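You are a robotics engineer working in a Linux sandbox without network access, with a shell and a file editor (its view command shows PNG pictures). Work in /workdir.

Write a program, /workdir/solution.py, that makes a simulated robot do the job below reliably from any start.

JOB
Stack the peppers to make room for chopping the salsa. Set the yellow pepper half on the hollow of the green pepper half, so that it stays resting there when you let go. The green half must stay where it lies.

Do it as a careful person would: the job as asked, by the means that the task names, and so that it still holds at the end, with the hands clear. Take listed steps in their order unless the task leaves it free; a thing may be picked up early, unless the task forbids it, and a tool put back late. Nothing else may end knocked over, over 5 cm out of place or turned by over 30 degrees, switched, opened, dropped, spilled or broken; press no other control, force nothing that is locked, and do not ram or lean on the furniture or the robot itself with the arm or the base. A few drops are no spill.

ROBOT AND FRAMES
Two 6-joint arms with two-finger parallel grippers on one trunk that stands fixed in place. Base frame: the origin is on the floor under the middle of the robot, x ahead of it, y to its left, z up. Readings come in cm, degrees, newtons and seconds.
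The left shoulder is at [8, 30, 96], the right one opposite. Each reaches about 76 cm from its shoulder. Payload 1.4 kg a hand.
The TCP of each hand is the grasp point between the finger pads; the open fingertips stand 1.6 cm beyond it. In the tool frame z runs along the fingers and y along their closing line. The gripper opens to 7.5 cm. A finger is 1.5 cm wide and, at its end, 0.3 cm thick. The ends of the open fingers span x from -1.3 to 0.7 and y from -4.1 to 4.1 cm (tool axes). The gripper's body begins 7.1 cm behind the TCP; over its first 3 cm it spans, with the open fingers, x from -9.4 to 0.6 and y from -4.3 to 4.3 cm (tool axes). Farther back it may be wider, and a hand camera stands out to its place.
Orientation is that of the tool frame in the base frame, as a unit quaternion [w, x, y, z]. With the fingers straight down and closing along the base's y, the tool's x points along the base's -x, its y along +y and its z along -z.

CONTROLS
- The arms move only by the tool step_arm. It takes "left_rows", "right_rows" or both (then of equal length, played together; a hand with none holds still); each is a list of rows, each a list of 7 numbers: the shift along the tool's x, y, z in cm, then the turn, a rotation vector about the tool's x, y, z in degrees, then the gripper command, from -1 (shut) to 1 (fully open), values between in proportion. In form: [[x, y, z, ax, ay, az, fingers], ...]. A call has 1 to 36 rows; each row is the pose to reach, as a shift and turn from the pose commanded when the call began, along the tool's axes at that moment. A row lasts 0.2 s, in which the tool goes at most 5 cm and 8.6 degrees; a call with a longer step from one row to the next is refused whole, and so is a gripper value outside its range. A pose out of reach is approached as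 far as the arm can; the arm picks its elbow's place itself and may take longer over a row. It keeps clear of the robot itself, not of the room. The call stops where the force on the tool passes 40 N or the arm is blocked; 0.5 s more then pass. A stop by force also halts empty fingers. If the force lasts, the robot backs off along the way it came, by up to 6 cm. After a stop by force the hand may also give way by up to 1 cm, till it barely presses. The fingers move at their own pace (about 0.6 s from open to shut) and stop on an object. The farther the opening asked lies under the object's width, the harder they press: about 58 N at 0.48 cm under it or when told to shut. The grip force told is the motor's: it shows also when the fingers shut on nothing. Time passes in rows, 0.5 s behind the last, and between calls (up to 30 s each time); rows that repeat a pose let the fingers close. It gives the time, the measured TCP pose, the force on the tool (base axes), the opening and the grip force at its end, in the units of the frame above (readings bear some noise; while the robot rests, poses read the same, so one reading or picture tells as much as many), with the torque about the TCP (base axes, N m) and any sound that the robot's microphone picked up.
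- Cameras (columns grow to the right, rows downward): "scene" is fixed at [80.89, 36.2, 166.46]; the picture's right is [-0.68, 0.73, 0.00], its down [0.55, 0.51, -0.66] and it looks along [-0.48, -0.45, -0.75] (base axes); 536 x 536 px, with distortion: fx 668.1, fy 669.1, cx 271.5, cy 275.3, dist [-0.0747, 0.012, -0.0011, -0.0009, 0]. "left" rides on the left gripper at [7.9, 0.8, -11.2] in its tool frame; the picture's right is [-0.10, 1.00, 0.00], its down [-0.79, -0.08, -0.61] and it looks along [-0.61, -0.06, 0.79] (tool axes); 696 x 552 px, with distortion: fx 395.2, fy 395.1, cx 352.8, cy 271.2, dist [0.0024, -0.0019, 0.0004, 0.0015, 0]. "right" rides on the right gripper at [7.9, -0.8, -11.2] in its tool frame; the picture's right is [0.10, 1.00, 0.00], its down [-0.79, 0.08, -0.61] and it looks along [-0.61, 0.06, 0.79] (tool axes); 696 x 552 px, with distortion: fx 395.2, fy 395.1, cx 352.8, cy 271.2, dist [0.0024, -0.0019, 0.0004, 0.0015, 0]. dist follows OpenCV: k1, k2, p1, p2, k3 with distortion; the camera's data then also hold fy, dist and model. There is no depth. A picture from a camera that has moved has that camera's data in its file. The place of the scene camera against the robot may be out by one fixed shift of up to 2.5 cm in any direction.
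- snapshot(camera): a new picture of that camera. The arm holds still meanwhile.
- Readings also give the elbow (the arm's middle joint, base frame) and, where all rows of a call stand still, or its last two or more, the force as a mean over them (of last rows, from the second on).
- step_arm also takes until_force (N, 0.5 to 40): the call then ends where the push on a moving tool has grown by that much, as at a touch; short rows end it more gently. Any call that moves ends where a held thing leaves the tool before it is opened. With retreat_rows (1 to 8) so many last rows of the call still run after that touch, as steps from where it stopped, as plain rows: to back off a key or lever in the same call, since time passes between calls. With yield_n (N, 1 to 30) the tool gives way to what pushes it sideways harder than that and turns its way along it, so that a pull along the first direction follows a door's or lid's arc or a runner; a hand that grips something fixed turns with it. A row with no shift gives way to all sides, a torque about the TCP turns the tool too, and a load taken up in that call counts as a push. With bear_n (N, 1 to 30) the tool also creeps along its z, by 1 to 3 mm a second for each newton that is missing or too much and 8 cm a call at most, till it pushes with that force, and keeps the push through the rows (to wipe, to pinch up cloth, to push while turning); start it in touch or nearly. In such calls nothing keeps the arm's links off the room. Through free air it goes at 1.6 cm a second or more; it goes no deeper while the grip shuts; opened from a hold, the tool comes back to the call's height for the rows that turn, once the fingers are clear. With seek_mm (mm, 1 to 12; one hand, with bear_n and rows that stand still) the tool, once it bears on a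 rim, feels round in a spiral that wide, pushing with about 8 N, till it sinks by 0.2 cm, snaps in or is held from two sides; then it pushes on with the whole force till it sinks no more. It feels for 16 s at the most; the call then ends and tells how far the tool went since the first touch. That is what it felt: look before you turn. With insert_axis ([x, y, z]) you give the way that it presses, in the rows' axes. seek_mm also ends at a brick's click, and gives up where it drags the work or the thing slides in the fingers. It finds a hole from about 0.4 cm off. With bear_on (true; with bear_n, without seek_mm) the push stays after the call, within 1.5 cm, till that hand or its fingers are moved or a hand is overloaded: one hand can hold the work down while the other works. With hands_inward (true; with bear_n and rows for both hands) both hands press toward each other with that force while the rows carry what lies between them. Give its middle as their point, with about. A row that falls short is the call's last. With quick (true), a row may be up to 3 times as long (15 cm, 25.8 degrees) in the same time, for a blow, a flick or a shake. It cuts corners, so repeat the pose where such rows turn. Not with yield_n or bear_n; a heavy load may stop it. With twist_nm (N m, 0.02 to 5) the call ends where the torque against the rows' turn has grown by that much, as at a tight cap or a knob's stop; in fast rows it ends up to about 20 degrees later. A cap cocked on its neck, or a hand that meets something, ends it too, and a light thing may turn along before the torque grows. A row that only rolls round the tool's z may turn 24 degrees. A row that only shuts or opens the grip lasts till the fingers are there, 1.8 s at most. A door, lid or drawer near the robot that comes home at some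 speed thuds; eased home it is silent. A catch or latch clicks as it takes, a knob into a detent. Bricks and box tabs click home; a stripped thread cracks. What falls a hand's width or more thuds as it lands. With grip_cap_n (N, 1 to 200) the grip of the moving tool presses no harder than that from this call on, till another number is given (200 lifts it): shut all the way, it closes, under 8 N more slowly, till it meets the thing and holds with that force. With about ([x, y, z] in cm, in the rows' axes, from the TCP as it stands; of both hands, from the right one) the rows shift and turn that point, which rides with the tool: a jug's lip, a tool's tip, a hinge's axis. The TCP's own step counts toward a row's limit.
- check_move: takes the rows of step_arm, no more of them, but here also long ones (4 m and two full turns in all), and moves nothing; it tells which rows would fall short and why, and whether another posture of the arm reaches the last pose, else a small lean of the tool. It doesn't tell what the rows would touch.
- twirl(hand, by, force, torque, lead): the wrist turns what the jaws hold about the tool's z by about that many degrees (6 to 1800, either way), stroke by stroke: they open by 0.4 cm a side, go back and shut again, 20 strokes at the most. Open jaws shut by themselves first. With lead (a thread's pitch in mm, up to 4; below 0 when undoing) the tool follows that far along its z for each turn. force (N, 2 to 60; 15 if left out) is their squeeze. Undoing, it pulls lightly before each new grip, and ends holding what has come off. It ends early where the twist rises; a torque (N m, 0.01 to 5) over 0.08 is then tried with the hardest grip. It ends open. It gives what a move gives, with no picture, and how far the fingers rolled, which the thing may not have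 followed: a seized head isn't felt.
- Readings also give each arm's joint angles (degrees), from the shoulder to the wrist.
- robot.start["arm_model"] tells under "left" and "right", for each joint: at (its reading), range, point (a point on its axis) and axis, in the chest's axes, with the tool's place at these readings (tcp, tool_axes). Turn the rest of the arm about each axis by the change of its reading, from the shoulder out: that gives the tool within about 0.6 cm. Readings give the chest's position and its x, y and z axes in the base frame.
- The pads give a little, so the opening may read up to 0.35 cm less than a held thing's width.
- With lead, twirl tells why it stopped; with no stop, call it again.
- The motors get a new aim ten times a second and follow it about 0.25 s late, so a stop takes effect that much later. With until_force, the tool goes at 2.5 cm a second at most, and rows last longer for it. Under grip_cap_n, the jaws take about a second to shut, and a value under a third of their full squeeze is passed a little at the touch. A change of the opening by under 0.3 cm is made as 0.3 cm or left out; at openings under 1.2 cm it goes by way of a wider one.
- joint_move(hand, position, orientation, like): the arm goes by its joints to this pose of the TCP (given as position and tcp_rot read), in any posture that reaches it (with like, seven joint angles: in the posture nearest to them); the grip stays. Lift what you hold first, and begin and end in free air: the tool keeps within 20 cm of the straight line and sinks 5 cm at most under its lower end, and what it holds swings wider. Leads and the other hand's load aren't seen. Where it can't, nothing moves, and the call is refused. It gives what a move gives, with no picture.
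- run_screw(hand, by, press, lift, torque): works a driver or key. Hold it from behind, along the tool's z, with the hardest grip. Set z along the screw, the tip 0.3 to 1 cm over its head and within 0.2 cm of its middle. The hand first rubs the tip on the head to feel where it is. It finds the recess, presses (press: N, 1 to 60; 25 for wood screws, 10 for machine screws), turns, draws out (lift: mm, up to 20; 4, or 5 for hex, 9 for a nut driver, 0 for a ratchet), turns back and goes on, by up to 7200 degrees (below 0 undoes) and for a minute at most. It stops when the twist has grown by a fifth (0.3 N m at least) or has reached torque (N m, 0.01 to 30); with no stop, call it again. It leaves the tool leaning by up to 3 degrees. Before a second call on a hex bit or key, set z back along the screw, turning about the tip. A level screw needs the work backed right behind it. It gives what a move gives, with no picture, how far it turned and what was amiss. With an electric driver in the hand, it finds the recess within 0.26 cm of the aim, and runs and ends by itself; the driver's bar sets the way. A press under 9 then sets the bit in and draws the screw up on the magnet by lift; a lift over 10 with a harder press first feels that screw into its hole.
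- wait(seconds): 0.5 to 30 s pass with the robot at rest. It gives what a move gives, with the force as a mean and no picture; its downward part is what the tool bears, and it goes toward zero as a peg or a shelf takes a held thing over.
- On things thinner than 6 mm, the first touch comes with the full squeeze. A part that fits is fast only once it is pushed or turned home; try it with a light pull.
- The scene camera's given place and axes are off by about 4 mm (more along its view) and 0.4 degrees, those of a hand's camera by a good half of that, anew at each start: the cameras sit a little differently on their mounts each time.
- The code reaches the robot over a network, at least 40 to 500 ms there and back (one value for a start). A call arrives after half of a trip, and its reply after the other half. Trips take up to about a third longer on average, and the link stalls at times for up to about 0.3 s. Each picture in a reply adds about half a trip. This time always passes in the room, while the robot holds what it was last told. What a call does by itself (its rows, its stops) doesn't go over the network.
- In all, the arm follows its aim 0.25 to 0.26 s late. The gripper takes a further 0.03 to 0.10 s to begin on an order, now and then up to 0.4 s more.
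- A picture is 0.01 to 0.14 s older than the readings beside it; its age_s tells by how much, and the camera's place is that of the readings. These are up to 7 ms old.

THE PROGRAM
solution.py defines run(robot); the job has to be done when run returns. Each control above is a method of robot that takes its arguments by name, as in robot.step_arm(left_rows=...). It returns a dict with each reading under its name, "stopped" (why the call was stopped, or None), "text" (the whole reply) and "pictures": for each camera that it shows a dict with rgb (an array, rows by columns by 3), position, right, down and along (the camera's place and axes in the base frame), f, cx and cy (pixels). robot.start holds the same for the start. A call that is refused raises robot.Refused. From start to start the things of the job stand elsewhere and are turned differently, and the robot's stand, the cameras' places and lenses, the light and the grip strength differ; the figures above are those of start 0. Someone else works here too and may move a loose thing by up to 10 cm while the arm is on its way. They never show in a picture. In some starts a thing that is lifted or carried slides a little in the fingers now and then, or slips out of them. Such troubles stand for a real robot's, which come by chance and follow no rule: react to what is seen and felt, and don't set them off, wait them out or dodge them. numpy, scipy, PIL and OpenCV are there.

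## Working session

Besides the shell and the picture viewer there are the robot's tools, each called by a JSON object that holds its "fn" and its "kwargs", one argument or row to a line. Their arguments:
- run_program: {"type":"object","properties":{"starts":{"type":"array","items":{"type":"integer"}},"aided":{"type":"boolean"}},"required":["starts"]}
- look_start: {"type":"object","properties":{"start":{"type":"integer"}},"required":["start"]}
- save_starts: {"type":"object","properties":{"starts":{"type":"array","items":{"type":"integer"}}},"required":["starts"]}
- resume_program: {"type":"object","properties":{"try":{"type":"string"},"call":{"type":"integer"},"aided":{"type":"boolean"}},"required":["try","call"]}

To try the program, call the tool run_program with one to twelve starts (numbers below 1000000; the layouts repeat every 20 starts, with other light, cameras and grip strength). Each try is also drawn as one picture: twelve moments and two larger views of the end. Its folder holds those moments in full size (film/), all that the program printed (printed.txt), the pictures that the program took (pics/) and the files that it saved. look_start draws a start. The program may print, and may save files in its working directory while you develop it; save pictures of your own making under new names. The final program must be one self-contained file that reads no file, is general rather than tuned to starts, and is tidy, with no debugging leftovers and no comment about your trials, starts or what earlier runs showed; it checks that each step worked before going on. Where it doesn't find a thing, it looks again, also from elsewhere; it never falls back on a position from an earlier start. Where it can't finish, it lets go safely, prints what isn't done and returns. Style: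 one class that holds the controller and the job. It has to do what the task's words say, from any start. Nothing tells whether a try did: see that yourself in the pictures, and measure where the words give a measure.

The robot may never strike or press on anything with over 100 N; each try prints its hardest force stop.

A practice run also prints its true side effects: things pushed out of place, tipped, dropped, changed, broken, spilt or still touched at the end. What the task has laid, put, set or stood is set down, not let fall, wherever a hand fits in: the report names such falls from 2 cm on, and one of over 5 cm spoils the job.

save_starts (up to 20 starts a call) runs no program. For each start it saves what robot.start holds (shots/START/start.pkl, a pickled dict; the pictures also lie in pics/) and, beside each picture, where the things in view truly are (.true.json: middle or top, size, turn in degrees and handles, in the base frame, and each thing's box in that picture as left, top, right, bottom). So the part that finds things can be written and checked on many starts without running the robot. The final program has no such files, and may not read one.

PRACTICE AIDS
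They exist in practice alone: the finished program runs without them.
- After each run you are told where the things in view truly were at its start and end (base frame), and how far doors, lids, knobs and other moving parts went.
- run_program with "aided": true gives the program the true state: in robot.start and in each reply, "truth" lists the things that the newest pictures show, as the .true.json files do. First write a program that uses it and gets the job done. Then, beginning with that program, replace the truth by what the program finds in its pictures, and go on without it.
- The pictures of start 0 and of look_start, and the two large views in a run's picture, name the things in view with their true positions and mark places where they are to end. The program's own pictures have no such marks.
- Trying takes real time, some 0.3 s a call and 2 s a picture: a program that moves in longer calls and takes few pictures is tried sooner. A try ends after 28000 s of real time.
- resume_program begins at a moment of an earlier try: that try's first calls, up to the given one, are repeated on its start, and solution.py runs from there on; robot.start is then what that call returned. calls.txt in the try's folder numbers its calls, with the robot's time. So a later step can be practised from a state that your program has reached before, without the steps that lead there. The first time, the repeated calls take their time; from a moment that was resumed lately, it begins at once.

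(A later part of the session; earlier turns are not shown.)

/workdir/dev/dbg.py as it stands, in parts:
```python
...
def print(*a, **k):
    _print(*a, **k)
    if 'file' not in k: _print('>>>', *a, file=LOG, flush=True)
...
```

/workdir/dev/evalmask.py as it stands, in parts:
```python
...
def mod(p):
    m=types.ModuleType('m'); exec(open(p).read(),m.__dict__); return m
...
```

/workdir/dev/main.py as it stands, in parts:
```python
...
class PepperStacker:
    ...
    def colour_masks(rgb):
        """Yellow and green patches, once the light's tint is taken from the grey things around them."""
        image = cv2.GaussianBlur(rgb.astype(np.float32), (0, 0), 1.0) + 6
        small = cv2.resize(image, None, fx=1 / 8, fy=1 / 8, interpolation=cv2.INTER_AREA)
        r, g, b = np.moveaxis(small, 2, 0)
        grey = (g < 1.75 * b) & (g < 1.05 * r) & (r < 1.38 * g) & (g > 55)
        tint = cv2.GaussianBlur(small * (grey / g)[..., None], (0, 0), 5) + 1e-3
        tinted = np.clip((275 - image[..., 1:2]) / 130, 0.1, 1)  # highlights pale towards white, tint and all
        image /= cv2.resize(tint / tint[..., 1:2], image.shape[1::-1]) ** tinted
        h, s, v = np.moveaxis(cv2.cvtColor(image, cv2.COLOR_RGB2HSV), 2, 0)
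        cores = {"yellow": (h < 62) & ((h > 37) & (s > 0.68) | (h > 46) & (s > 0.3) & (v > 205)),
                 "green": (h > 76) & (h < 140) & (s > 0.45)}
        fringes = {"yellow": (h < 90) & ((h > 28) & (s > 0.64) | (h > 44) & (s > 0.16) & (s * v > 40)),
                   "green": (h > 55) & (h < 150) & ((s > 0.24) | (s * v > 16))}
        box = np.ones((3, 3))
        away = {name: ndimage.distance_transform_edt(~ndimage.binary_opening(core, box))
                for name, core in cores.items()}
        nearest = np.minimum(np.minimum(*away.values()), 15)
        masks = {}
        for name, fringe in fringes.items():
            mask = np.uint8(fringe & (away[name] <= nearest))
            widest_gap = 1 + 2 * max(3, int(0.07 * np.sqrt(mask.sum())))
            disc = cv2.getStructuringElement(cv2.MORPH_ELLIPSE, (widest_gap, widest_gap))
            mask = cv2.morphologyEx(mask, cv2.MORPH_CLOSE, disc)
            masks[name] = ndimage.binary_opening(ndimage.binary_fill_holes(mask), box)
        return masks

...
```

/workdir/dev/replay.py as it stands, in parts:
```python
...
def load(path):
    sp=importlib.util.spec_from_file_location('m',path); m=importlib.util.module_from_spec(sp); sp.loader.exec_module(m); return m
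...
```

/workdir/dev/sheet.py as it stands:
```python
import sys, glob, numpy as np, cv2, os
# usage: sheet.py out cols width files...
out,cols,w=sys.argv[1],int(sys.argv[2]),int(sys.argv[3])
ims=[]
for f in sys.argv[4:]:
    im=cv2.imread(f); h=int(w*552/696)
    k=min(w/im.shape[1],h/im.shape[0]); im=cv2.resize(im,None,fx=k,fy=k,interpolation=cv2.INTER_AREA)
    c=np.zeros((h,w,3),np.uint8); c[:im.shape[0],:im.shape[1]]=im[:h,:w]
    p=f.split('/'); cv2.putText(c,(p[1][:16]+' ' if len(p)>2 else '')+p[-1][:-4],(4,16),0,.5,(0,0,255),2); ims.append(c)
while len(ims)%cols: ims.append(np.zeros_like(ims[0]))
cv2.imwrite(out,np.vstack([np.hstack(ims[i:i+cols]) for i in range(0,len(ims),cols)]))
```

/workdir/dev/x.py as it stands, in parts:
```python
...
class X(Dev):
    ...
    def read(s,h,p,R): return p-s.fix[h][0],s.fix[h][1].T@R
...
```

```bash
cd /workdir; sed -n 460,900p dev/main.py
```

```text
            return guess @ middle @ pose(change[:3], *change[:2:-1]) @ inv(middle)

        def misses(x, edges, tolerance):
            frame, terms = posed(x), [x]
            for view, edge in edges:
                pixels = self.project(view, apply(frame, edge))
                pixel_size = norm(place(frame) - place(view["pose"])) / view["lens"][0, 0]
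                miss = (self.sample(view[name]["distance"], pixels, mode="nearest") + 1) * pixel_size / tolerance
                terms.append(np.sign(miss) * np.sqrt(np.log1p(miss ** 2) / len(edge)) * 70 * tolerance)
            return np.concatenate(terms)

        x = np.zeros(len(free))
        for tolerance in (0.6, 0.25, 0.1):
            edges = []
            for view in views:
                pixels = self.project(view, apply(posed(x), skin))
                inner = cv2.erode(np.uint8(self.silhouette(view, name, posed(x))), np.ones((3, 3)))
                edge = skin[self.sample(inner | view[name]["hidden"], pixels, order=0, cval=1) == 0]
                if len(edge) >= 15:
                    edges.append((view, edge))
            x = least_squares(misses, x, max_nfev=8, ftol=1e-3, args=(edges, tolerance)).x
        return posed(x)

    def match(self, views, name, frame):
        """How well a half at this pose agrees with its patch, in the worst view that shows it; 0 if none does."""
        scores, agreed = [], 0
        for view in views:
            pixels, layer = self.project(view, apply(frame, self.skins[name])), view[name]
            if (self.sample(np.uint8(~layer["hidden"]), pixels, order=0) > 0).mean() > 0.2:
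                model = self.silhouette(view, name, frame)
                patch = np.isin(layer["blobs"], layer["blobs"][model]) & (layer["blobs"] > 0)
                patch &= cv2.dilate(np.uint8(model), np.ones((41, 41))) > 0
                wrong = ((model ^ patch) & ~layer["hidden"]) * np.where(layer["glare"], 0.3, 1)
                scores.append(1 - wrong.sum() / (model | patch).sum())
                agreed = max(agreed, (model & patch).sum() / model.sum())
        return min(scores) if agreed > 0.12 else 0

    def rib(self, view, frame):
        """How clearly a bright line shows where the yellow half at this pose has its rib."""
        across, along = np.meshgrid(np.arange(-13, 4) / 10, np.arange(-18, 19) / 10)
        pixels = self.project(view, apply(frame, np.dstack([along, across, np.full(along.shape, 1.9)])))
        profile = self.sample(view["shade"], pixels).mean(0)
        return (profile[5:-5] - np.maximum(profile[:-10], profile[10:])).max()

    def track(self, views, name, spread, least=0.85):
        """Refines a half's pose; tells whether it is still about where it was."""
        if name not in self.halves:
            return False
        frame = self.fit(views, name, self.halves[name], spread)
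        if self.match(views, name, frame) < least:
            return False
        self.halves[name] = frame
        return True

    def search(self, views, name, spread):
        """Tries a half at every turn on each patch of its colour and size that lies within reach."""
        def merit(frame):
            ribs = sum(self.rib(view, frame) for view in views) if name == "yellow" else 0
            return self.match(views, name, frame) + 0.15 * ribs

        for view in views:
            blobs, found = view[name]["blobs"], []
            for label in range(1, blobs.max() + 1):
                foot = self.point_at(view, ndimage.center_of_mass(blobs == label)[::-1], COUNTER + 2) - 2 * UP
                if min(apart(foot, self.shoulder(hand)) for hand in HANDS) > 76:
                    continue
                if 0.35 < (blobs == label).sum() / (self.silhouette(view, name, pose(foot)).sum() + 1) < 1.7:
                    found += [self.fit(views, name, pose(foot, yaw), spread) for yaw in range(0, 360, 30)]
            found = [frame for frame in found if self.match(views, name, frame) > 0.82]
            if found:
                self.halves[name] = max(found, key=merit)
                return True
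        return False

    def locate(self, views, name):
        """Finds a half anew. It takes a hand's view to tell whether the yellow one is off the counter."""
        if name == "green" or views[0] is self.map:
            return self.track(views, name, LYING) or self.search(views, name, LYING)
        if not (self.track(views, name, LOOSE) or self.search(views, name, LOOSE)):
            return False
        frame = self.halves[name]
        if place(frame)[2] < COUNTER + 0.8 and tilt(frame) < 25:
            self.halves[name] = self.fit(views, name, pose([*place(frame)[:2], COUNTER], angles(frame)[0]), LYING)
        elif "green" not in self.halves or apart(place(frame), self.hollow()) > 9:
            self.search(views[:1], name, LYING)  # with nothing to lean on, an upright pose that fits is the likelier
        return True

    def confirm(self, view):
        """Finds the yellow half from close by. Glare can mislead one view, so the map has a say where it agrees."""
        if not self.is_lying():
            return self.track([view], "yellow", STEADY)
        if self.search([view, self.map], "yellow", LYING) and self.track([view], "yellow", LYING):
            return True
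        return self.search([view], "yellow", LYING)

    def peek(self, point, hand=None):
        """A picture of a point on the counter from above, taken by this hand or else the nearer one."""
        point = np.append(point[:2], COUNTER)
        hand = hand or min(HANDS, key=lambda name: apart(point, self.shoulder(name)))
        out = point - self.shoulder(hand)
        short = np.arange(4, 50)[:, None] * out * [1, 1, 0] / norm(out[:2])
        tools = pose(point - short + 13 * UP, bearing(out), -30) @ FINGERS_DOWN
        self.go(hand, tools[np.argmax(self.slack(hand, self.as_read(hand, tools)) > 0.5)])
        view = self.look(hand)
        self.withdraw()
        return view

    def survey(self, views):
        """Finds both halves with the hands out of the way, and looks from elsewhere if need be."""
        self.withdraw()
        self.map = self.look("scene")
        missing = [name for name in ("green", "yellow") if not self.locate([*views, self.map], name)]
        if not (missing or views) and apart(*map(place, self.halves.values())) < 9:
            missing = ["yellow"]
        lookouts = [place(self.halves[name]) for name in sorted(self.halves, key=missing.count, reverse=True)]
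        lookouts += [self.chest + [52, y, 0] for y in (12, -12, 35, -35)]
        while missing:
            if not lookouts:
                raise RuntimeError(f"the {missing[0]} half is not to be seen")
            view = self.peek(lookouts.pop(0))
            missing = [name for name in missing
                       if not (self.locate([view, self.map], name) or self.locate([view], name))]

    def hollow(self):
        return apply(self.halves["green"], HOLLOW)

    def is_lying(self):
        return place(self.halves["yellow"])[2] < COUNTER + 0.1 and tilt(self.halves["yellow"]) < 1

    def is_stacked(self):
        yellow = self.halves["yellow"]
        return (apart(apply(yellow, UP), self.hollow()) < 1.5 and tilt(yellow) < 25
                and place(yellow)[2] > COUNTER + 1.7)

    # ---- planning ----

    @staticmethod
    def grips():
        """Ways to hold the yellow half by its ends, as tools in its frame, and how awkward each is."""
        side, skew, slant, lean = np.array(list(itertools.product(
            (90, -90), (0, -6, 6), (0, -8, 8), range(15, 46, 5))), float).T
        height = (2.4 + abs(slant) / 40)[:, None] * UP
        tools = pose(height, side + skew, 0, slant) @ pose(pitch=-lean) @ FINGERS_DOWN @ pose(-PAD)
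        return tools, abs(skew) / 4 + abs(slant) + ((lean - 20) / 15) ** 2

    def hooks(self):
        """Ways to straddle the yellow half's wall away from its rib, as tools in its frame."""
        rim, tools = self.skins["yellow"][-1], []
        for index, side, lean in itertools.product([*range(12, 29, 2), *range(46, 61, 2)], (90, -90), (25, 32, 40, 47)):
            heading = bearing(np.cross(UP, rim[index + 4] - rim[index - 4]))
            wall = pose(rim[index], heading) @ pose([0.5, 0, -0.7], pitch=-lean) @ pose([0.35, 0, 0])
            tools.append(wall @ FINGERS_DOWN @ pose(yaw=side) @ pose([0.3, 0, -0.55]))
        return np.array(tools)

    @staticmethod
    def raised(tools, up, back=0):
        result = tools.copy()
        result[..., :3, 3] += up * UP - back * tools[..., :3, 2]
        return result

    def strain(self, hand, tools, up=6, least=0.6):
        """The cost of reaching these poses and of rising from them; endless where that fails."""
        read = self.as_read(hand, tools)
        slack = np.min([self.slack(hand, read), self.slack(hand, self.raised(read, up)) + 1,
                        self.slack(hand, self.raised(read, 3, 5)) + 0.2], axis=0)
        return np.where(slack > least, np.maximum(0, 1.8 - slack) ** 3 * 4.5, np.inf)

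    def crowding(self, tools, balls, near_edge, deepest=1):
        """The cost of parts of the hand coming low over the green half or over anything else on the counter."""
        points = balls[:, :3] @ tools[..., :3, :3].swapaxes(-1, -2) + place(tools)[..., None, :]
        room = np.where(points[..., 0] > near_edge, self.room(points, True), np.inf)
        room = np.minimum(room, apart(points, self.hollow()) - 6)
        depth = (balls[:, 3] - np.maximum(room, points[..., 2] - COUNTER - 4.5)).max(-1)
        return np.where(depth < deepest, 12 * np.maximum(depth, 0), np.inf)

    def reluctance(self, hand, tools, resolve):
        """The cost of repeating what has failed, and of giving up the pose in which a hand already waits."""
        cost, now = 2 * sum(alike(aim, tools) for aim in self.failed[hand]), self.tool(hand)
        if hand != self.hand:
            return cost + 2 * resolve
        return cost + norm(rotvec(inv(now) @ tools), axis=1) / 90 + resolve * ~alike(now, self.raised(tools, 3, 5))

    def plan(self, resolve):
        """The next move: its hand, its kind, the tool in the yellow half's frame, and where the half goes."""
        yellow, (grips, awkward) = self.halves["yellow"], self.grips()
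        here, yaw = place(yellow), angles(yellow)[0]
        spots = np.array([[here[0] + x, here[1] + y, COUNTER] for x in range(-18, 10, 3) for y in range(-24, 25, 3)])
        spots = spots[(self.room(spots, False) > 5.5) & (apart(spots, self.hollow()) > 12)]
        spots = spots[np.argsort(apart(spots, here))[:90]]
        rests = pose(np.r_[[here], spots][:, None], yaw + np.arange(0, 360, 20))
        rests[0, 0] = yellow
        cramped = np.maximum(0, 8 - self.room(place(rests[:, 0]), False)) / 2
        tools = rests[:, :, None] @ grips
        near_edge = place(rests)[..., 0].min()
        awkward = awkward + self.crowding(tools, CAMERA, near_edge)
        awkward[0, 0] += self.crowding(tools[0, 0], TIPS, near_edge, np.inf)
        # Costs by hand, spot, turn of the half and grip; the first spot and turn are the present ones.
        hold = np.array([self.strain(hand, tools) + awkward for hand in HANDS])
        goals = pose(self.hollow(), np.arange(0, 360, 10))[:, None] @ grips
        finish = np.array([self.strain(hand, goals, 3).min(0) for hand in HANDS])
        direct = hold + finish[:, None, None]
        onward = hold + (direct.min((0, 3)) + 4 + cramped[:, None] + apart(place(rests), here) / 15)[:, :, None]
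        onward[:, 0] = np.inf
        relay = hold + onward.min((1, 2), keepdims=True)
        prospect = np.minimum(direct, relay)[:, :, 0].min((0, 2))
        hooks = self.hooks()
        pull = (here - place(rests[1:, 0])) / (apart(here, place(rests[1:, 0]))[:, None] + 1e-6)
        headings = (yellow @ hooks)[:, :3, 2] * [1, 1, 0]
        in_line = pull @ (headings / norm(headings, axis=1, keepdims=True)).T
        way_free = self.room(np.array([(here + spots) / 2, (here + 3 * spots) / 4]), False).min(0) > 4.5
        effort = np.where((in_line > 0.8) & way_free[:, None], 10 * (1 - in_line), np.inf)
        effort += ((prospect + cramped)[1:] + 6 + apart(spots, here) / 5)[:, None] + 2 * (norm(headings, axis=1) > 0.7)
        way = rests[1:, :1] + np.linspace(0, 1, 6)[:, None, None, None, None] * (yellow - rests[1:, :1])
        effort += self.crowding(way @ hooks, np.r_[CAMERA, FLANKS], near_edge).max(0)
        options = []
        for n, hand in enumerate(HANDS):
            stack, shift = (costs[n, 0, 0] + self.reluctance(hand, tools[0, 0], resolve) for costs in (direct, relay))
            options.append((stack.min(), hand, "stack", grips[stack.argmin()], None))
            rest = rests[np.unravel_index(onward[n, ..., shift.argmin()].argmin(), rests.shape[:2])]
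            options.append((shift.min(), hand, "shift", grips[shift.argmin()], rest))
            if len(spots) and here[2] < COUNTER + 1.5:
                draw = effort + self.strain(hand, yellow @ hooks, 0) + self.strain(hand, rests[1:, :1] @ hooks, 0)
                draw += self.reluctance(hand, yellow @ hooks, resolve)
                spot, hook = np.unravel_index(draw.argmin(), draw.shape)
                options.append((draw.min(), hand, "draw", hooks[hook], rests[spot + 1, 0]))
        cost, *move = min(options, key=lambda option: option[0])
        if not np.isfinite(cost):
            raise RuntimeError("the pepper halves are out of reach")
        return move

    # ---- the job ----

    def line_up(self, grip, up, back, within):
        """Brings the tool to a pose by the yellow half, watching that the half stays where it is."""
        before = place(self.halves["yellow"])
        for _ in range(4):
            self.settle(self.hand, self.raised(self.halves["yellow"] @ grip, up, back), 0.7 * np.array(within))
            found = self.track([self.look(self.hand)], "yellow", STEADY, 0.75)
            if not found or apart(place(self.halves["yellow"]), before) > 0.9:
                raise RuntimeError("the yellow half is not seen where it was")
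            if self.is_at(self.hand, self.raised(self.halves["yellow"] @ grip, up, back), within):
                return
        raise RuntimeError("the fingers do not line up with the yellow half")

    def approach(self):
        """Chooses the next move and brings its hand over the yellow half, keeping to it more with each look."""
        self.find_bare_counter()
        try:
            self.hand, _, grip, _ = self.plan(0)
        except RuntimeError:  # until a hand has looked, the map may show things farther off than they are
            self.locate([*(self.peek(place(self.halves["yellow"]), hand) for hand in HANDS), self.map], "yellow")
            self.hand, _, grip, _ = self.plan(0)
        for resolve in (1, 4, 16, 64):
            self.aim = self.halves["yellow"] @ grip
            self.go(self.hand, self.raised(self.aim, 3, 5))
            if not self.confirm(self.look(self.hand)):
                raise RuntimeError("the yellow half is not seen where it was")
            hand, kind, grip, rest = self.plan(resolve)
            if hand != self.hand:
                self.withdraw()
                self.hand = hand
            elif alike(self.tool(hand), self.raised(self.halves["yellow"] @ grip, 3, 5)):
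                return kind, grip, rest
        raise RuntimeError("no hand gets over the yellow half")

    def draw(self, hook, rest):
        """Slides the yellow half along the counter, with its wall loosely between the fingers."""
        self.set_fingers(self.hand, STRADDLE)
        self.line_up(hook, 0, 3.2, (0.3, 0.5, 0.5))
        self.settle(self.hand, self.raised(self.halves["yellow"] @ hook, 0, 1.6), (0.3, 0.5, 0.4))
        self.line_up(hook, 0, 0, (0.45, 0.6, 0.45))
        with contextlib.suppress(RuntimeError):  # the arm reports a loss if the loose wall shifts between the pads
            self.set_fingers(self.hand, SNUG)
        self.go(self.hand, self.raised(rest @ hook, 0.15), 1.2)
        self.halves["yellow"] = rest

    def pick(self, grip):
        """Takes the yellow half by its ends and lifts it."""
        self.line_up(grip, 3.5, 0, (0.17, 0.5, 0.7))
        self.line_up(grip, 0, 0, (0.45, 0.6, 0.45))
        self.set_fingers(self.hand, 0)
        if self.is_lying() or self.source is None:
            self.source = self.halves["yellow"]
        self.held = inv(self.tool(self.hand)) @ self.halves["yellow"]
        self.watch()
        self.level(CARRY_HEIGHT)

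    def is_holding(self):
        return self.held is not None and 5.3 < self.state[self.hand + "_finger_gap"] < 7.3

    def watch(self, must_see=True):
        """Checks that the hand still holds the yellow half, and sees how it sits in the fingers."""
        view = self.look(self.hand)
        self.halves["yellow"] = self.tool(self.hand) @ self.held
        if not self.is_holding():
            raise RuntimeError("the yellow half is not in the fingers")
        if not self.track([view], "yellow", HELD, 0.7) and must_see:
            raise RuntimeError("the yellow half is not seen to sit well in the fingers")
        self.held = inv(self.tool(self.hand)) @ self.halves["yellow"]
        return view

    def foot(self):
        """The point under the held half's middle on which it would stand."""
        return apply(self.tool(self.hand) @ self.held, 2 * UP) - 2 * UP

    def holding_at(self, foot, yaw=0):
        """The tool, turned by yaw from how it stands, that brings the held half's foot to a point."""
        return pose(foot, yaw) @ pose(-self.foot()) @ self.tool(self.hand)

    def level(self, height):
        """Brings the held half to a height over the counter, also if it slides on the way."""
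        for _ in range(3):
            self.settle(self.hand, self.holding_at(np.append(self.foot()[:2], COUNTER + height)), (1, 1, 0.35))
            view = self.watch()
            if self.foot()[2] > COUNTER + height - 0.6:
                return view
        raise RuntimeError("the yellow half does not come up")

    def find_green(self, view):
        """Looks for the green half past the held one, and then with the scene camera."""
        if not (self.track([view], "green", LYING) or self.locate([self.look("scene")], "green")
                or self.search([view], "green", LYING) or self.track([view], "green", STEADY, 0.7)):
            raise RuntimeError("the green half is not to be seen")

    def carry(self):
        """Takes the held half to just short of the green one, turned so that the arm can go on and set it there."""
        yaws = np.arange(-180, 180, 10)
        costs = self.strain(self.hand, self.holding_at(self.hollow(), yaws), 3, least=0.25) + abs(yaws) / 200
        if not np.isfinite(costs.min()):
            raise RuntimeError("the green half is out of this hand's reach")
        yaw, back = yaws[costs.argmin()], (self.foot() - self.hollow()) * [1, 1, 0]
        if norm(back) > 10 or abs(yaw) > 10:
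            stops = self.hollow() + back * np.minimum(1, np.arange(8, -1, -1) / norm(back))[:, None]
            stops[:, 2] = COUNTER + CARRY_HEIGHT
            tools = self.holding_at(stops, yaw)
            self.go(self.hand, tools[np.argmax(self.slack(self.hand, self.as_read(self.hand, tools)) > 0.4)], 1.8)

    def stack(self):
        """Brings the held half over the green one's rim and lowers it onto the hollow."""
        for _ in range(7):
            if apart(self.foot(), self.hollow()) > 2:
                self.carry()
                self.level(CARRY_HEIGHT + 0.8)
                self.go(self.hand, self.holding_at(self.hollow() + 2.2 * UP), 1.5)
            else:
                self.settle(self.hand, self.holding_at(self.hollow() + 1.2 * UP), (0.25, 0.25, 0.5))
            self.find_green(self.watch())
            if apart(self.foot(), self.hollow()) < 0.5:
                self.lower(self.hollow())
                return
        raise RuntimeError("the yellow half does not line up with the green one")

    def shift(self, rest):
        """Sets the held half down on the counter, at this pose."""
        yaw = angles(rest)[0] - angles(self.tool(self.hand) @ self.held)[0]
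        self.go(self.hand, self.holding_at(place(rest) + CARRY_HEIGHT * UP, yaw), 1.8)
        self.watch(must_see=False)
        self.lower(place(rest))

    def lower(self, foot):
        self.settle(self.hand, self.holding_at(foot + 0.35 * UP), (0.4, 0.4, 0.3), 1.0)
        self.halves["yellow"] = self.tool(self.hand) @ self.held

    def let_go(self):
        """Frees the yellow half from the fingers, and backs the hand off."""
        hand, self.held = self.hand, None
        if self.opening[hand] in (0, OPEN):
            self.set_fingers(hand, OPEN)
            self.travel(hand, self.raised(self.sent[hand], 2.5, 0.5), 1.2)
            self.travel(hand, self.raised(self.sent[hand], 1.5, 4.5), 2)
        else:
            self.set_fingers(hand, STRADDLE)
            self.travel(hand, self.raised(self.sent[hand], 1.5, 6), 1.5)
        self.hand = None
        return self.look(hand)

    def move(self):
        """Makes the next move, and returns the hand's view of its outcome."""
        kind, grip, rest = self.approach()
        if kind == "draw":
            self.draw(grip, rest)
        elif kind == "shift":
            self.pick(grip)
            self.shift(rest)
        else:
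            self.pick(grip)
            self.stack()
        return self.let_go()

    def recover(self):
        """Sets down what is still held where it came from, and gets the hand free."""
        with contextlib.suppress(*self.troubles):
            if self.is_holding():
                self.travel(self.hand, self.raised(self.sent[self.hand], 1.5), 1.2)
                self.shift(self.source)
        with contextlib.suppress(*self.troubles):
            if self.hand:
                self.failed[self.hand].append(self.aim)
                self.let_go()
        self.hand = self.held = None
        self.halves.pop("yellow", None)

    def run(self):
        views = []
        for count in range(MOVES + 1):
            try:
                self.survey(views)
                if self.is_stacked():
                    print("The yellow half rests on the hollow of the green half.")
                    return
                if count < MOVES:
                    views = [self.move()]
            except self.troubles as problem:
                print(f"A step failed: {problem}.")
                views = []
                self.recover()
        print("Not done: the yellow half is not seen to rest on the green half.")


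def run(robot):
    PepperStacker(robot).run()
```

```bash
cd /workdir; cat dev/t_m3.py; python dev/sheet.py dev/o.png 3 520 runs/055_start650/v011.jpg runs/055_start650/v013.jpg runs/055_start650/v015.jpg runs/055_start650/v018.jpg runs/055_start650/v047.jpg runs/055_start650/v100.jpg
```

```text
import pickle,sys
exec(open('dev/main.py').read())
d=sys.argv[1]; st,log=pickle.load(open(d+'/log.pkl','rb'))
ims=[]
for n in map(int,sys.argv[2:]):
    name,k,rep=log[n-1]; p=rep['pictures'][k['camera']]; rgb=p['rgb']
    m=PepperStacker.colour_masks(rgb)['yellow']
    lab,c=ndimage.label(m); big=np.argmax(np.bincount(lab.ravel())[1:])+1 if c else 0
    cy,cx=map(int,ndimage.center_of_mass(lab==big)); r=60 if k['camera']=='scene' else 110
    im=rgb.copy(); cv2.drawContours(im,cv2.findContours(np.uint8(m),0,1)[0],-1,(255,0,255))
    pad=lambda a: np.pad(a,((r,r),(r,r),(0,0)))[cy:cy+2*r,cx:cx+2*r]
    ims.append(np.vstack([cv2.resize(pad(a),(440,440),interpolation=cv2.INTER_NEAREST) for a in (rgb,im)]))
cv2.imwrite('dev/o.png',np.hstack(ims)[...,::-1])
```

View /workdir/dev/o.png

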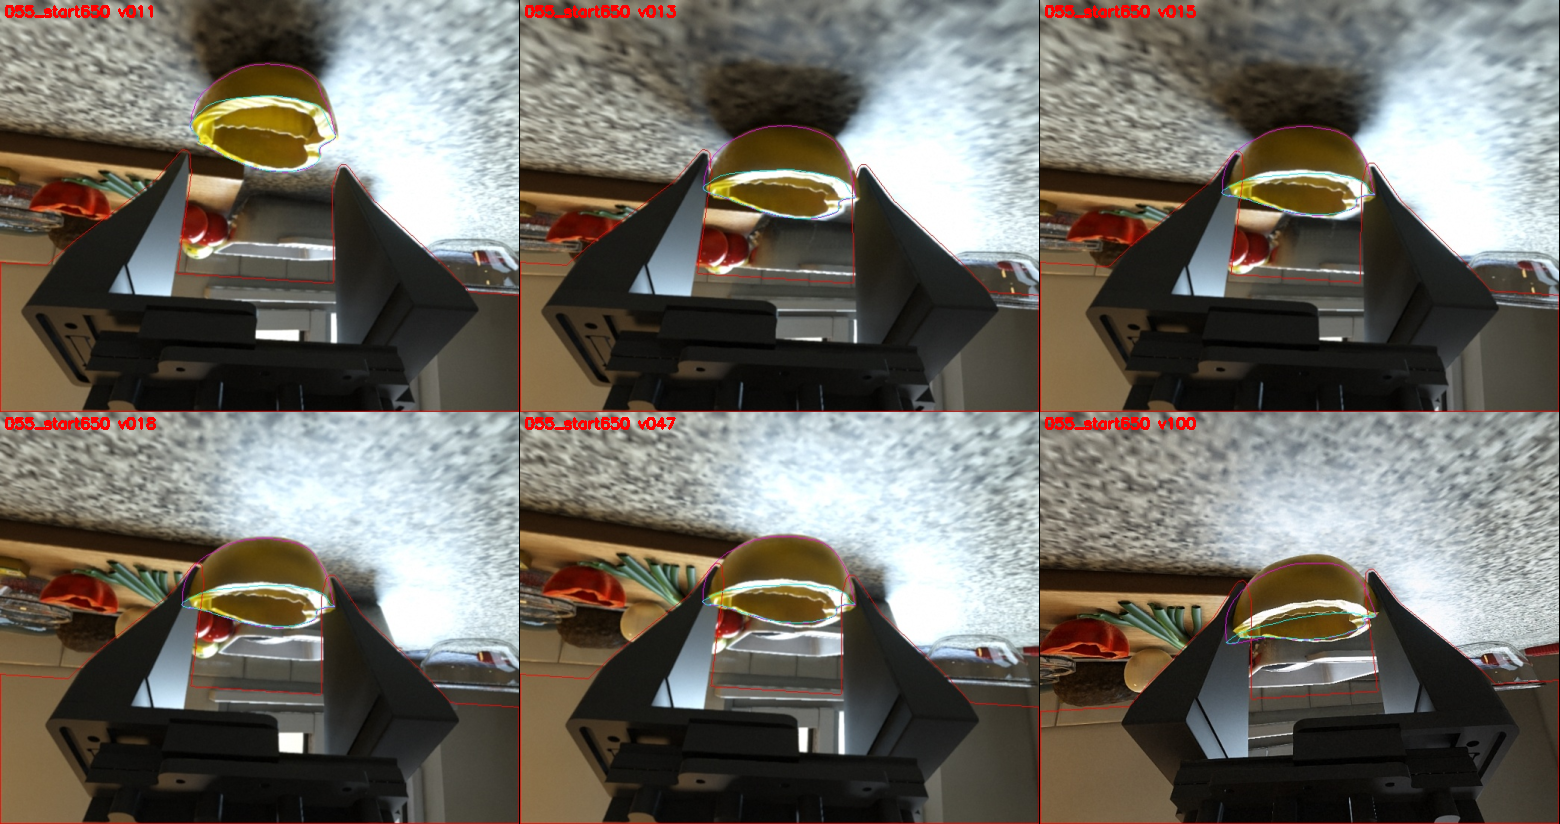

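```bash
cd /workdir; python dev/t_m3.py runs/055_start650 13 18 47 100
```

```text
(no output)
```

View /workdir/dev/o.png

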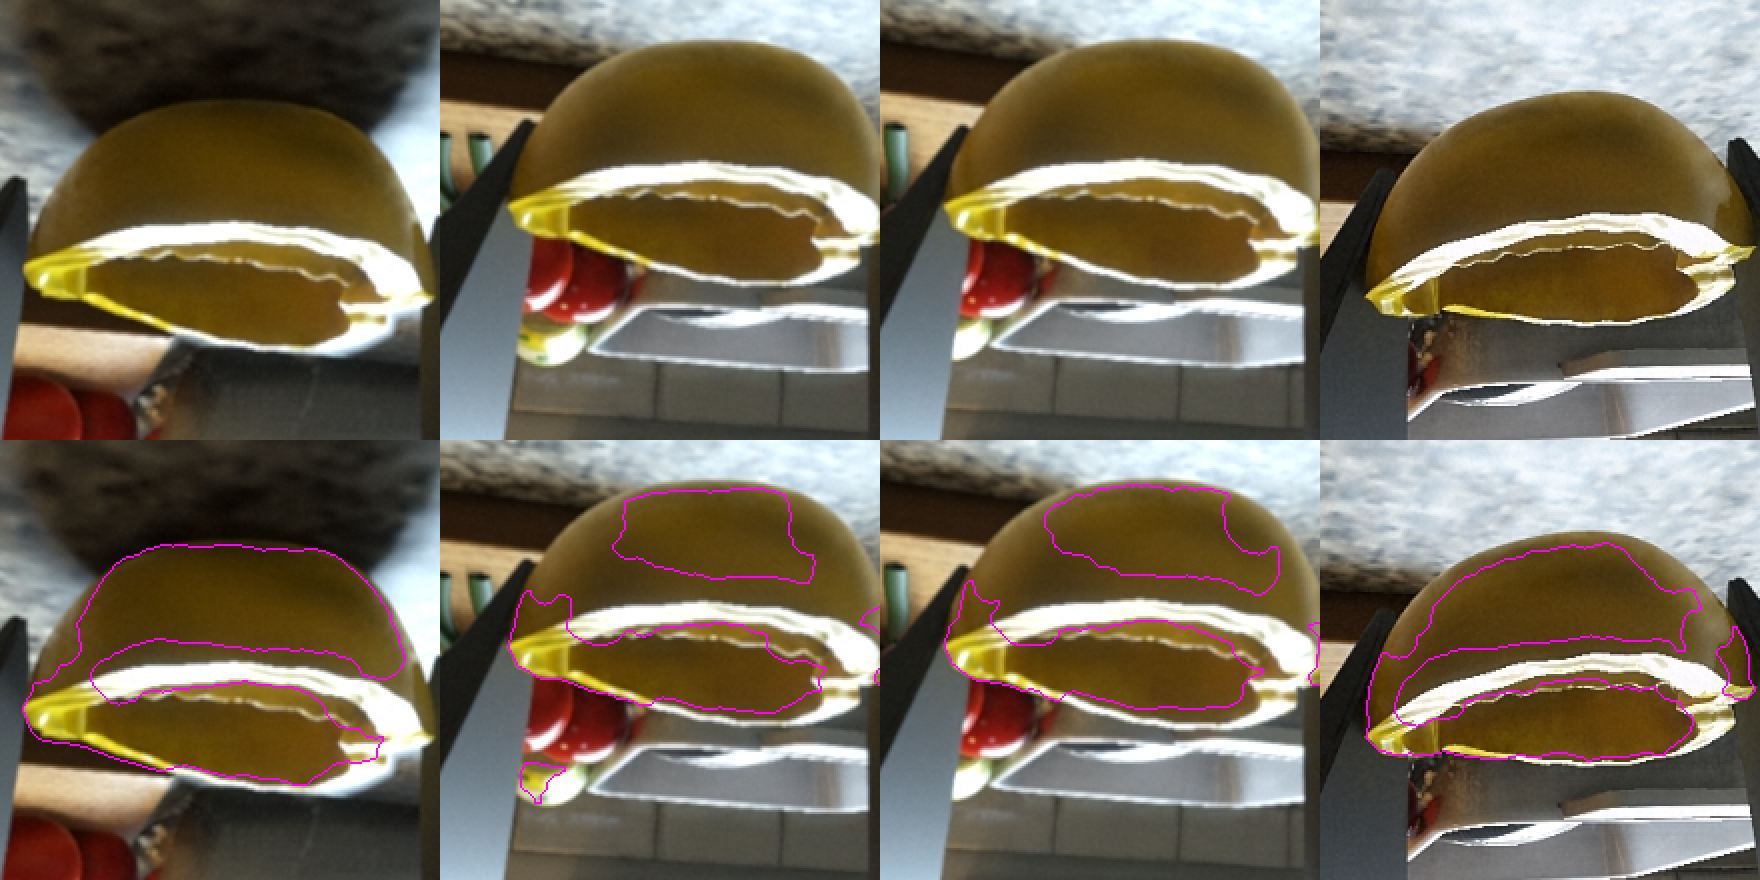

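```bash
cd /workdir; cat dev/evalmask.py; ls dev/lab | wc -l; cat > dev/t_m8.py <<'E'
import pickle,sys
src=open('dev/main.py').read().replace('        cores = {"yellow"','        global HSV; HSV=(h,s,v)\n        cores = {"yellow"')
exec(src)
import matplotlib; matplotlib.use('Agg'); import matplotlib.pyplot as plt
d=sys.argv[1]; st,log=pickle.load(open(d+'/log.pkl','rb'))
n=int(sys.argv[2])
name,k,rep=log[n-1]; p=rep['pictures'][k['camera']]; rgb=p['rgb']
m=PepperStacker.colour_masks(rgb)['yellow']
h,s,v=HSV
sl=np.s_[140:320,220:480]
f,a=plt.subplots(2,2,figsize=(16,10))
a[0,0].imshow(rgb[sl]); 
for ax,x,lo,hi in ((a[0,1],h,20,70),(a[1,0],s,0.2,0.9),(a[1,1],v,0,150)):
    plt.colorbar(ax.imshow(x[sl],vmin=lo,vmax=hi,cmap='nipy_spectral'),ax=ax)
plt.tight_layout(); plt.savefig('dev/o.png')
E
python dev/t_m8.py runs/055_start650 18
```

```text
import pickle,glob,sys,types
from multiprocessing import Pool
import numpy as np, cv2
from scipy import ndimage
cv2.setNumThreads(1)
src=open('dev/main.py').read()
OLD="        image /= cv2.resize(tint / tint[..., 1:2], image.shape[1::-1])\n"
def variant(fade=None,core=None,fringe=None):
    s=src
    if fade: s=s.replace(OLD,OLD[:-1]+f" ** np.clip({fade}, 0.1, 1)\n")
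    if core: s=s.replace("(h < 62) & (s > 0.68)",f"(h < 62) & ((s > 0.68) | {core})")
    if fringe: s=s.replace("(h > 44) & (s > 0.24) & (s * v > 40)",fringe)
    m=types.ModuleType('m'); exec(s,m.__dict__); return m
def mod(p):
    m=types.ModuleType('m'); exec(open(p).read(),m.__dict__); return m
V={'old':mod('dev/main_v048.py'),'new':mod('dev/main.py')}
m=V['old']; J=m.PepperStacker.__new__(m.PepperStacker); J.skins={n:J.skin(s) for n,s in m.SHAPES.items()}
def one(f):
    out=[]
    for e in pickle.load(open(f,'rb')):
        rgb=e['rgb']; H=np.unpackbits(e['hidden'])[:rgb.shape[0]*rgb.shape[1]].reshape(rgb.shape[:2])>0
        M={n:J.silhouette(e,n,e[n]) for n in m.SHAPES if n in e}
        K={k:v.PepperStacker.colour_masks(rgb) for k,v in V.items()}
        for n in M:
            other='green' if n=='yellow' else 'yellow'
            skip=H|ndimage.binary_dilation(K['old'][other],iterations=3)
            if other in M and n=='green': skip=skip|M[other]
            t=1 if e['cam']=='scene' else 2
            inner=ndimage.binary_erosion(M[n],iterations=t)&~skip; d=cv2.distanceTransform(np.uint8(~M[n]),2,3); ring=(d>t)&(d<20)&~H
            if inner.sum()<300: continue
            out.append((f[8:-4],e['n'],e['cam'],n,np.array([[(inner&~k[n]).sum(),(ring&k[n]).sum()] for k in K.values()])/M[n].sum()))
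    return out
if __name__=='__main__':
    with Pool(2) as p: res=sum(p.map(one,[f for f in sorted(glob.glob('dev/lab/*.pkl')) if '2101' not in f],1),[])
    pickle.dump((list(V),res),open('dev/ev.pkl','wb'))
    np.set_printoptions(precision=3,suppress=True,linewidth=200)
    print(list(V))
    for n in m.SHAPES:
        for sc in (1,0):
            R=[r for r in res if r[3]==n and (r[2]=='scene')==sc]; A=np.array([r[4] for r in R]); T=A.sum(2)
            print(n,'scene' if sc else 'hand',len(R),'miss',A[...,0].mean(0)*100,'false',A[...,1].mean(0)*100,'p99',np.percentile(T,99,axis=0),'max',T.max(0))
            for i in np.argsort(-T.max(1))[:6]: print('   ',R[i][:3],T[i])
            for i in np.argsort(T[:,0]-T[:,1:].max(1))[:4]: print('  w',R[i][:3],T[i])
110Traceback (most recent call last):
  File "/workdir/dev/t_m8.py", line 4, in <module>
    import matplotlib; matplotlib.use('Agg'); import matplotlib.pyplot as plt
    ^^^^^^^^^^^^^^^^^
ModuleNotFoundError: No module named 'matplotlib'
```

```bash
cd /workdir; cat > dev/t_m8.py <<'E'
import pickle,sys
src=open('dev/main.py').read().replace('        cores = {"yellow"','        global HSV; HSV=(h,s,v)\n        cores = {"yellow"')
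exec(src)
d=sys.argv[1]; st,log=pickle.load(open(d+'/log.pkl','rb'))
n=int(sys.argv[2])
name,k,rep=log[n-1]; p=rep['pictures'][k['camera']]; rgb=p['rgb']
m=PepperStacker.colour_masks(rgb)['yellow']
h,s,v=HSV
np.set_printoptions(linewidth=250)
sl=np.s_[160:290:8,240:460:9]
for x in (h,s*100,v): print(x[sl].astype(int))
E
python dev/t_m8.py runs/055_start650 18
```

```text
[[ 38  28 215 223 218 217 218 214 215 214 211 212 211 211 214 211 206 208 210 207 208 206 208 208 201]
 [ 32  36  30  29  27 242 223 220 219 217 213 207  97  74  64 198 210 213 212 211 209 208 207 210 210]
 [ 27  28  33  34  33  34  36  43  44  45  45  44  44  44  43  43  45  45  48 209 213 212 211 211 210]
 [ 27  27  29  28  28  33  45  42  44  45  45  45  45  45  44  43  44  44  44  45 213 214 214 213 209]
 [ 25  27  28  27  28  41  41  42  42  45  45  45  45  44  44  43  42  44  43  45  45 218 217 214 214]
 [ 33  32  31  31  40  42  41  42  44  43  43  44  44  43  43  43  43  43  43  43  45  46 222 220 219]
 [ 41  41  31  35  42  41  42  42  43  43  43  43  43  44  43  43  43  43  43  43  44  45 229 227 226]
 [195  40 215  40  41  41  41  41  42  42  42  42  42  43  42  43  42  43  44  44  44  44  45 231 248]
 [202 217  41  40  41  41  41  42  40  42  41  42  43  43  43  42  42  42  43  45  45  45  46 216 250]
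 [185 218  44  42  42  42 226 221 221 223 217 200 201 113 134 163 206 223  43  44  46  44  43  62 216]
 [210 218  44  45  53  66  72  96 143  56  45  45  44  44  44  43  38 176 198 215 169  46  46  45 204]
 [218 206  57  57  57  56  41  41  42  43  42  40  40  40  44  39  43  42  41  81 222 226  48  45 210]
 [212 216  59  59  53  47  42  42  43  42  43  42  41  40  39  39  38  34  36  40 254 228  69  45 203]
 [214 216 215  47  52  55  50  44  43  43  43  42  41  40  38  39  38  37  34  39  36  72  54  52  50]
 [218 216 216   4   5   5  32  54  52  45  42  43  41  39  38  38  38  36  35  51  55  61  47  47  48]
 [217 217 215   3   5   5   3   2 346  43 183  41  40  39  39  39  40  36  37 266 220 207  47  44  43]
 [217 216 216   2 346   3   1   3 357  19  35  41 197 216 220 228  60 230 219 211 210 184  44  43  43]]
[[ 3  0  1  5 10 16 23 17 21 20 15 16 17 15 19 16 12 13 15 14 13 11 13 15  9]
 [21 21 19 14  7  1  9 11 16 19 10  6  1  3  2  2 11 21 18 17 14 13 13 15 15]
 [47 39 23 24 25 19 18 17 32 44 55 53 60 61 51 49 56 47  6 13 22 17 16 17 15]
 [49 51 48 46 49 50 26 38 57 71 75 73 77 77 71 70 65 61 52 26 14 18 16 15 11]
 [48 48 48 48 47 35 48 56 64 73 78 78 79 76 70 67 63 61 59 51 27 18 18 15 18]
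 [21 31 43 52 35 49 59 63 67 67 70 74 72 71 70 67 66 64 60 58 43  8 11 17 15]
 [18 18  2 18 45 59 63 63 62 63 68 66 69 69 66 68 69 67 66 64 54 31  9  7  5]
 [29 13 18 54 57 60 61 56 55 57 60 61 62 64 62 63 63 63 66 65 61 41 15  6  3]
 [39 14 37 57 62 64 56 43 38 37 39 39 41 51 51 48 49 55 58 62 65 50 27  7  3]
 [26 24 76 66 68 61  8  8  3  3  3  1  1  1  2  2  3  7 26 45 57 51 28 11 15]
 [22 21 80 77 39  9  5  1  0  5 32 38 60 67 57 45 15  1  2  1  1 33 20 47 13]
 [24 13 77 83 77 31 56 64 61 59 55 58 51 57 24 20 40 61 53  2  1  1 18 67 14]
 [15 27 55 79 93 92 87 83 80 76 74 73 76 76 78 76 76 42 57 50  1  1  8 69 11]
 [22 28 25 63 69 48 85 88 88 83 81 80 80 78 77 80 78 76 65 49 34  6 51 64 22]
 [35 30 29 71 80 73 85 35 37 88 83 81 80 78 75 75 74 74 63 37 12  7 33 38 41]
 [35 31 28 79 82 80 77 74 12 42  0 13 70 69 68 69 68 63 47  0  1  9 33 39 40]
 [35 31 29 77 41 80 77 76 39 51 26 13  3  9  4  2  5  0  7 14 11  5 37 39 39]]
[[126 126 152 133 160 177 182 219 219 235 249 256 262 268 262 263 267 265 263 264 264 266 262 256 262]
 [ 64  79  62  72 108 101 128 165 185 205 190 159 135 133 138 170 231 254 260 258 259 260 261 251 239]
 [ 26  27  38  53  46  56  74 122 120 103  96  94  88  87  91  95 102 119 150 258 241 247 243 235 242]
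 [ 39  39  39  38  34  33 131 110  98  95  94  91  85  83  85  82  84  93 104 132 235 232 224 227 236]
 [ 43  43  43  43  43 128 101  91  88  86  88  87  86  85  83  80  79  77  82  99 134 199 196 211 206]
 [141 103  72  53 123 106  90  79  75  79  83  84  88  88  89  88  88  86  83  87 108 152 158 151 156]
 [199 208 139 128 114  95  78  71  72  75  79  84  86  89  91  92  93  95  92  92  98 131 129 142 129]
 [ 77 188  38 106  99  85  72  67  69  75  80  84  88  88  90  90  92  95  96  97 101 113 143 115 115]
 [165  40  43  94  90  79  71  69  73  77  83  89  89  88  89  89  89  93  97 100 104 109 146  62 105]
 [ 62  38  70  88  85  80 126 243 264 265 264 261 262 249 237 242 248 214  98  97 104 110 137  42  85]
 [ 36  32  77  86 160 234 249 257 187 160 131 134 136 128 133 137 157 251 259 262 245 111 135  71  42]
 [ 36  53 201 172 178 184  92  84  79  74  76  74  91  96 159 159 139 117 121 179 263 264 127  85  39]
 [ 34 120 175 175 151 110  91  88  83  80  79  77  80  84  89  90  94 116 110 120 250 264 211  87  36]
 [ 43 125 122 152 171 232 127  98  93  93  93  92  90  87  91  91  95 102 104 143 147 238 152  89  39]
 [127 131 129  96  89  77  77 210 162  99  93  99  94  86  89  91  96 100 105 177 225 104  59  49  42]
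 [138 135 132  91 101 103  81  63  87 144 220 149  99  94  91  91  93  99 111 254 261  92  56  49  44]
 [144 140 139 111 161  90  95  77  66  95 101  99 116 158 204 182 174 191 212 107  78  68  53  48  43]]
```

```bash
cd /workdir; ls dev/*.py dev/*.sh; grep -l "dev/lab" dev/*.py; cat dev/mklab.py 2>/dev/null; ls dev/lab | tr '\n' ' '; nproc
```

```text
dev/base.py
dev/build.py
dev/col.py
dev/crop.py
dev/dbg.py
dev/e1.py
dev/e2.py
dev/e3.py
dev/e4.py
dev/err.py
dev/evalmask.py
dev/gstat.py
dev/inject.py
dev/jumps.py
dev/kin.py
dev/main.py
dev/main_v021.py
dev/main_v024.py
dev/main_v026.py
dev/main_v028.py
dev/main_v038.py
dev/main_v040.py
dev/main_v044.py
dev/main_v047.py
dev/main_v048.py
dev/main_v054.py
dev/main_v1.py
dev/mk.sh
dev/mki.sh
dev/mklab.py
dev/mkpix.py
dev/mkset.py
dev/mont.py
dev/moved.py
dev/ncc.py
dev/ortho.py
dev/reg.py
dev/rel.py
dev/replay.py
dev/seg.py
dev/sheet.py
dev/sol_e3.py
dev/summ.py
dev/t_app.py
dev/t_app2.py
dev/t_cal.py
dev/t_cap.py
dev/t_empty.py
dev/t_far.py
dev/t_fing.py
dev/t_fing2.py
dev/t_free.py
dev/t_g2.py
dev/t_g3.py
dev/t_green.py
dev/t_joint.py
dev/t_light.py
dev/t_m2.py
dev/t_m3.py
dev/t_m4.py
dev/t_m5.py
dev/t_m6.py
dev/t_m7.py
dev/t_m8.py
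dev/t_mask.py
dev/t_mount.py
dev/t_ncc.py
dev/t_pix.py
dev/t_plan.py
dev/t_r.py
dev/t_reach.py
dev/t_reach2.py
dev/t_reg.py
dev/t_rib.py
dev/t_rib2.py
dev/t_room.py
dev/t_scene.py
dev/t_search.py
dev/t_show.py
dev/t_size.py
dev/t_slack.py
dev/t_slant.py
dev/t_slide.py
dev/t_starts.py
dev/tr.py
dev/views.py
dev/vis.py
dev/x.py
dev/evalmask.py
dev/mklab.py
dev/mkpix.py
dev/t_g3.py
"""replays logs with the program that made them -> pictures with the fitted silhouettes"""
import sys,os,pickle; sys.path.insert(0,'dev')
from replay import *
from multiprocessing import Pool
import cv2, io, contextlib, types
cv2.setNumThreads(1)
def one(d):
    dst='dev/lab/'+os.path.basename(d)+'.pkl'
    if os.path.exists(dst): return
    src=open(d+'/solution.py').read().split('VERBOSE=')[0]
    m=types.ModuleType('m'); exec(src,m.__dict__); out={}
    class D(m.PepperStacker):
        def look(s,c):
            v=super().look(c); v['n']=s.robot.n; v['cam']=c; return v
        def note(s,views,name,ok):
            if ok:
                for v in views:
                    if 'n' in v and s.match([v],name,s.halves[name])>0:
                        e=out.setdefault(v['n'],dict(cam=v['cam'],n=v['n'],**{k:v[k] for k in('rgb','pose','lens','dist')},hidden=np.packbits(v['hidden'])))
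                        if name not in e or v['n']==s.robot.n: e[name]=s.halves[name].copy()
            return ok
        def track(s,views,name,*a): return s.note(views,name,super().track(views,name,*a))
        def search(s,views,name,*a): return s.note(views,name,super().search(views,name,*a))
    try:
        with contextlib.redirect_stdout(io.StringIO()): D(Rep(d)).run()
    except Exception as e: print(d,repr(e))
    pickle.dump(list(out.values()),open(dst,'wb'))
with Pool(2) as p: p.map(one,sys.argv[1:],1)
026_start10012.pkl 026_start20018.pkl 026_start2004.pkl 026_start30003.pkl 026_start3005.pkl 026_start40000.pkl 026_start4006.pkl 026_start5007.pkl 026_start6008.pkl 026_start7009.pkl 026_start8010.pkl 026_start9011.pkl 027_start200.pkl 027_start203.pkl 027_start212.pkl 027_start214.pkl 027_start216.pkl 027_start217.pkl 027_start218.pkl 027_start219.pkl 027_start223.pkl 027_start232.pkl 027_start238.pkl 027_start243.pkl 028_start221.pkl 028_start222.pkl 028_start224.pkl 028_start236.pkl 028_start252.pkl 028_start258.pkl 028_start263.pkl 028_start272.pkl 028_start278.pkl 028_start283.pkl 028_start303.pkl 028_start323.pkl 029_start160.pkl 029_start161.pkl 029_start162.pkl 029_start164.pkl 029_start165.pkl 029_start166.pkl 029_start167.pkl 029_start168.pkl 029_start169.pkl 029_start170.pkl 029_start171.pkl 029_start174.pkl 038_start171.pkl 038_start507.pkl 038_start512.pkl 038_start543.pkl 038_start547.pkl 038_start574.pkl 038_start581.pkl 038_start588.pkl 038_start598.pkl 038_start620.pkl 038_start647.pkl 038_start7009.pkl 039_start166.pkl 039_start507.pkl 039_start567.pkl 039_start574.pkl 039_start600.pkl 039_start607.pkl 039_start614.pkl 039_start620.pkl 039_start623.pkl 039_start632.pkl 039_start636.pkl 039_start659.pkl 040_start1701.pkl 040_start1702.pkl 040_start1703.pkl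 040_start1704.pkl 040_start1705.pkl 040_start1706.pkl 040_start1708.pkl 040_start1709.pkl 040_start1710.pkl 040_start1711.pkl 040_start1713.pkl 040_start1715.pkl 041_start1700.pkl 041_start1706.pkl 041_start1707.pkl 041_start1712.pkl 041_start1714.pkl 041_start1716.pkl 041_start1717.pkl 041_start1718.pkl 041_start1719.pkl 041_start1726.pkl 041_start1734.pkl 041_start1746.pkl 048_start2101.pkl 048_start2107.pkl 048_start2121.pkl 048_start2127.pkl 048_start2141.pkl 048_start2147.pkl 048_start2161.pkl 048_start2167.pkl 054_start2101.pkl 054_start3103.pkl 054_start3149.pkl 054_start3154.pkl 054_start3163.pkl 054_start3183.pkl 2
```

```bash
cd /workdir; time python dev/mklab.py runs/055_* 2>&1 | tail -5
cp dev/main.py dev/main_v055.py
python - <<'E'
s=open('dev/evalmask.py').read()
s=s.replace("V={'old':mod('dev/main_v048.py'),'new':mod('dev/main.py')}","""def var(extra):
    m=types.ModuleType('m'); exec(src.replace("(h > 28) & (s > 0.64) |","(h > 28) & (s > 0.64) | "+extra+" |"),m.__dict__); return m
V={'old':mod('dev/main.py'),'39/.45':var('(h>39)&(s>0.45)'),'40/.4/v':var('(h>40)&(s>0.4)&(v>60)'),'39/.5/v':var('(h>39)&(s>0.5)&(v>60)'),'38/.3/sv':var('(h>39)&(s>0.3)&(s*v>35)')}""")
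s=s.replace(" if '2101' not in f"," if '048_start2101' not in f and not f.startswith(('dev/lab/028','dev/lab/029','dev/lab/041'))")
open('dev/evalmask2.py','w').write(s)
E
```

```text
real	1m16.426s
user	1m55.582s
sys	0m2.328s
```

```bash
cd /workdir; time python dev/evalmask2.py 2>&1 | head -30
```

```text
['old', '39/.45', '40/.4/v', '39/.5/v', '38/.3/sv']
yellow scene 230 miss [0.219 0.138 0.134 0.15  0.119] false [1.471 2.144 1.815 1.576 1.88 ] p99 [0.073 0.08  0.076 0.073 0.077] max [0.081 0.082 0.083 0.081 0.089]
    ('054_start2101', 3, 'scene') [0.081 0.082 0.083 0.081 0.089]
    ('027_start216', 58, 'scene') [0.077 0.081 0.081 0.077 0.08 ]
    ('055_start602', 31, 'scene') [0.08  0.08  0.08  0.08  0.081]
    ('039_start623', 56, 'scene') [0.061 0.08  0.064 0.061 0.069]
    ('040_start1704', 31, 'scene') [0.062 0.075 0.062 0.062 0.062]
    ('055_start531', 27, 'scene') [0.041 0.072 0.058 0.044 0.051]
  w ('055_start605', 31, 'scene') [0.015 0.062 0.014 0.014 0.013]
  w ('040_start1711', 31, 'scene') [0.016 0.052 0.03  0.02  0.022]
  w ('026_start40000', 35, 'scene') [0.006 0.041 0.027 0.016 0.026]
  w ('038_start171', 31, 'scene') [0.005 0.041 0.018 0.008 0.01 ]
yellow hand 1029 miss [1.413 0.986 1.031 1.067 0.906] false [0.695 1.459 0.978 0.853 1.071] p99 [0.109 0.096 0.092 0.088 0.084] max [0.308 0.136 0.131 0.204 0.102]
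    ('055_start650', 71, 'right') [0.308 0.133 0.093 0.123 0.085]
    ('055_start650', 100, 'left') [0.281 0.096 0.102 0.097 0.098]
    ('055_start650', 42, 'right') [0.28  0.074 0.058 0.061 0.052]
    ('055_start650', 13, 'right') [0.265 0.136 0.116 0.128 0.097]
    ('055_start650', 73, 'right') [0.259 0.045 0.033 0.204 0.025]
    ('055_start650', 98, 'left') [0.217 0.076 0.071 0.078 0.021]
  w ('027_start217', 17, 'left') [0.021 0.078 0.033 0.026 0.036]
  w ('040_start1702', 13, 'left') [0.004 0.061 0.016 0.005 0.009]
  w ('040_start1702', 29, 'left') [0.009 0.029 0.039 0.012 0.065]
  w ('040_start1702', 15, 'left') [0.012 0.065 0.022 0.015 0.016]
green scene 184 miss [0.431 0.431 0.431 0.431 0.431] false [0.331 0.331 0.331 0.331 0.331] p99 [0.044 0.044 0.044 0.044 0.044] max [0.061 0.061 0.061 0.061 0.061]
    ('054_start2101', 3, 'scene') [0.061 0.061 0.061 0.061 0.061]
    ('026_start5007', 3, 'scene') [0.05 0.05 0.05 0.05 0.05]
    ('027_start200', 3, 'scene') [0.043 0.043 0.043 0.043 0.043]
    ('039_start607', 21, 'scene') [0.042 0.042 0.042 0.042 0.042]
    ('048_start2107', 23, 'scene') [0.038 0.038 0.038 0.038 0.038]
    ('048_start2107', 3, 'scene') [0.033 0.033 0.033 0.033 0.033]
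real	3m52.632s
user	7m4.077s
sys	0m14.510s
```

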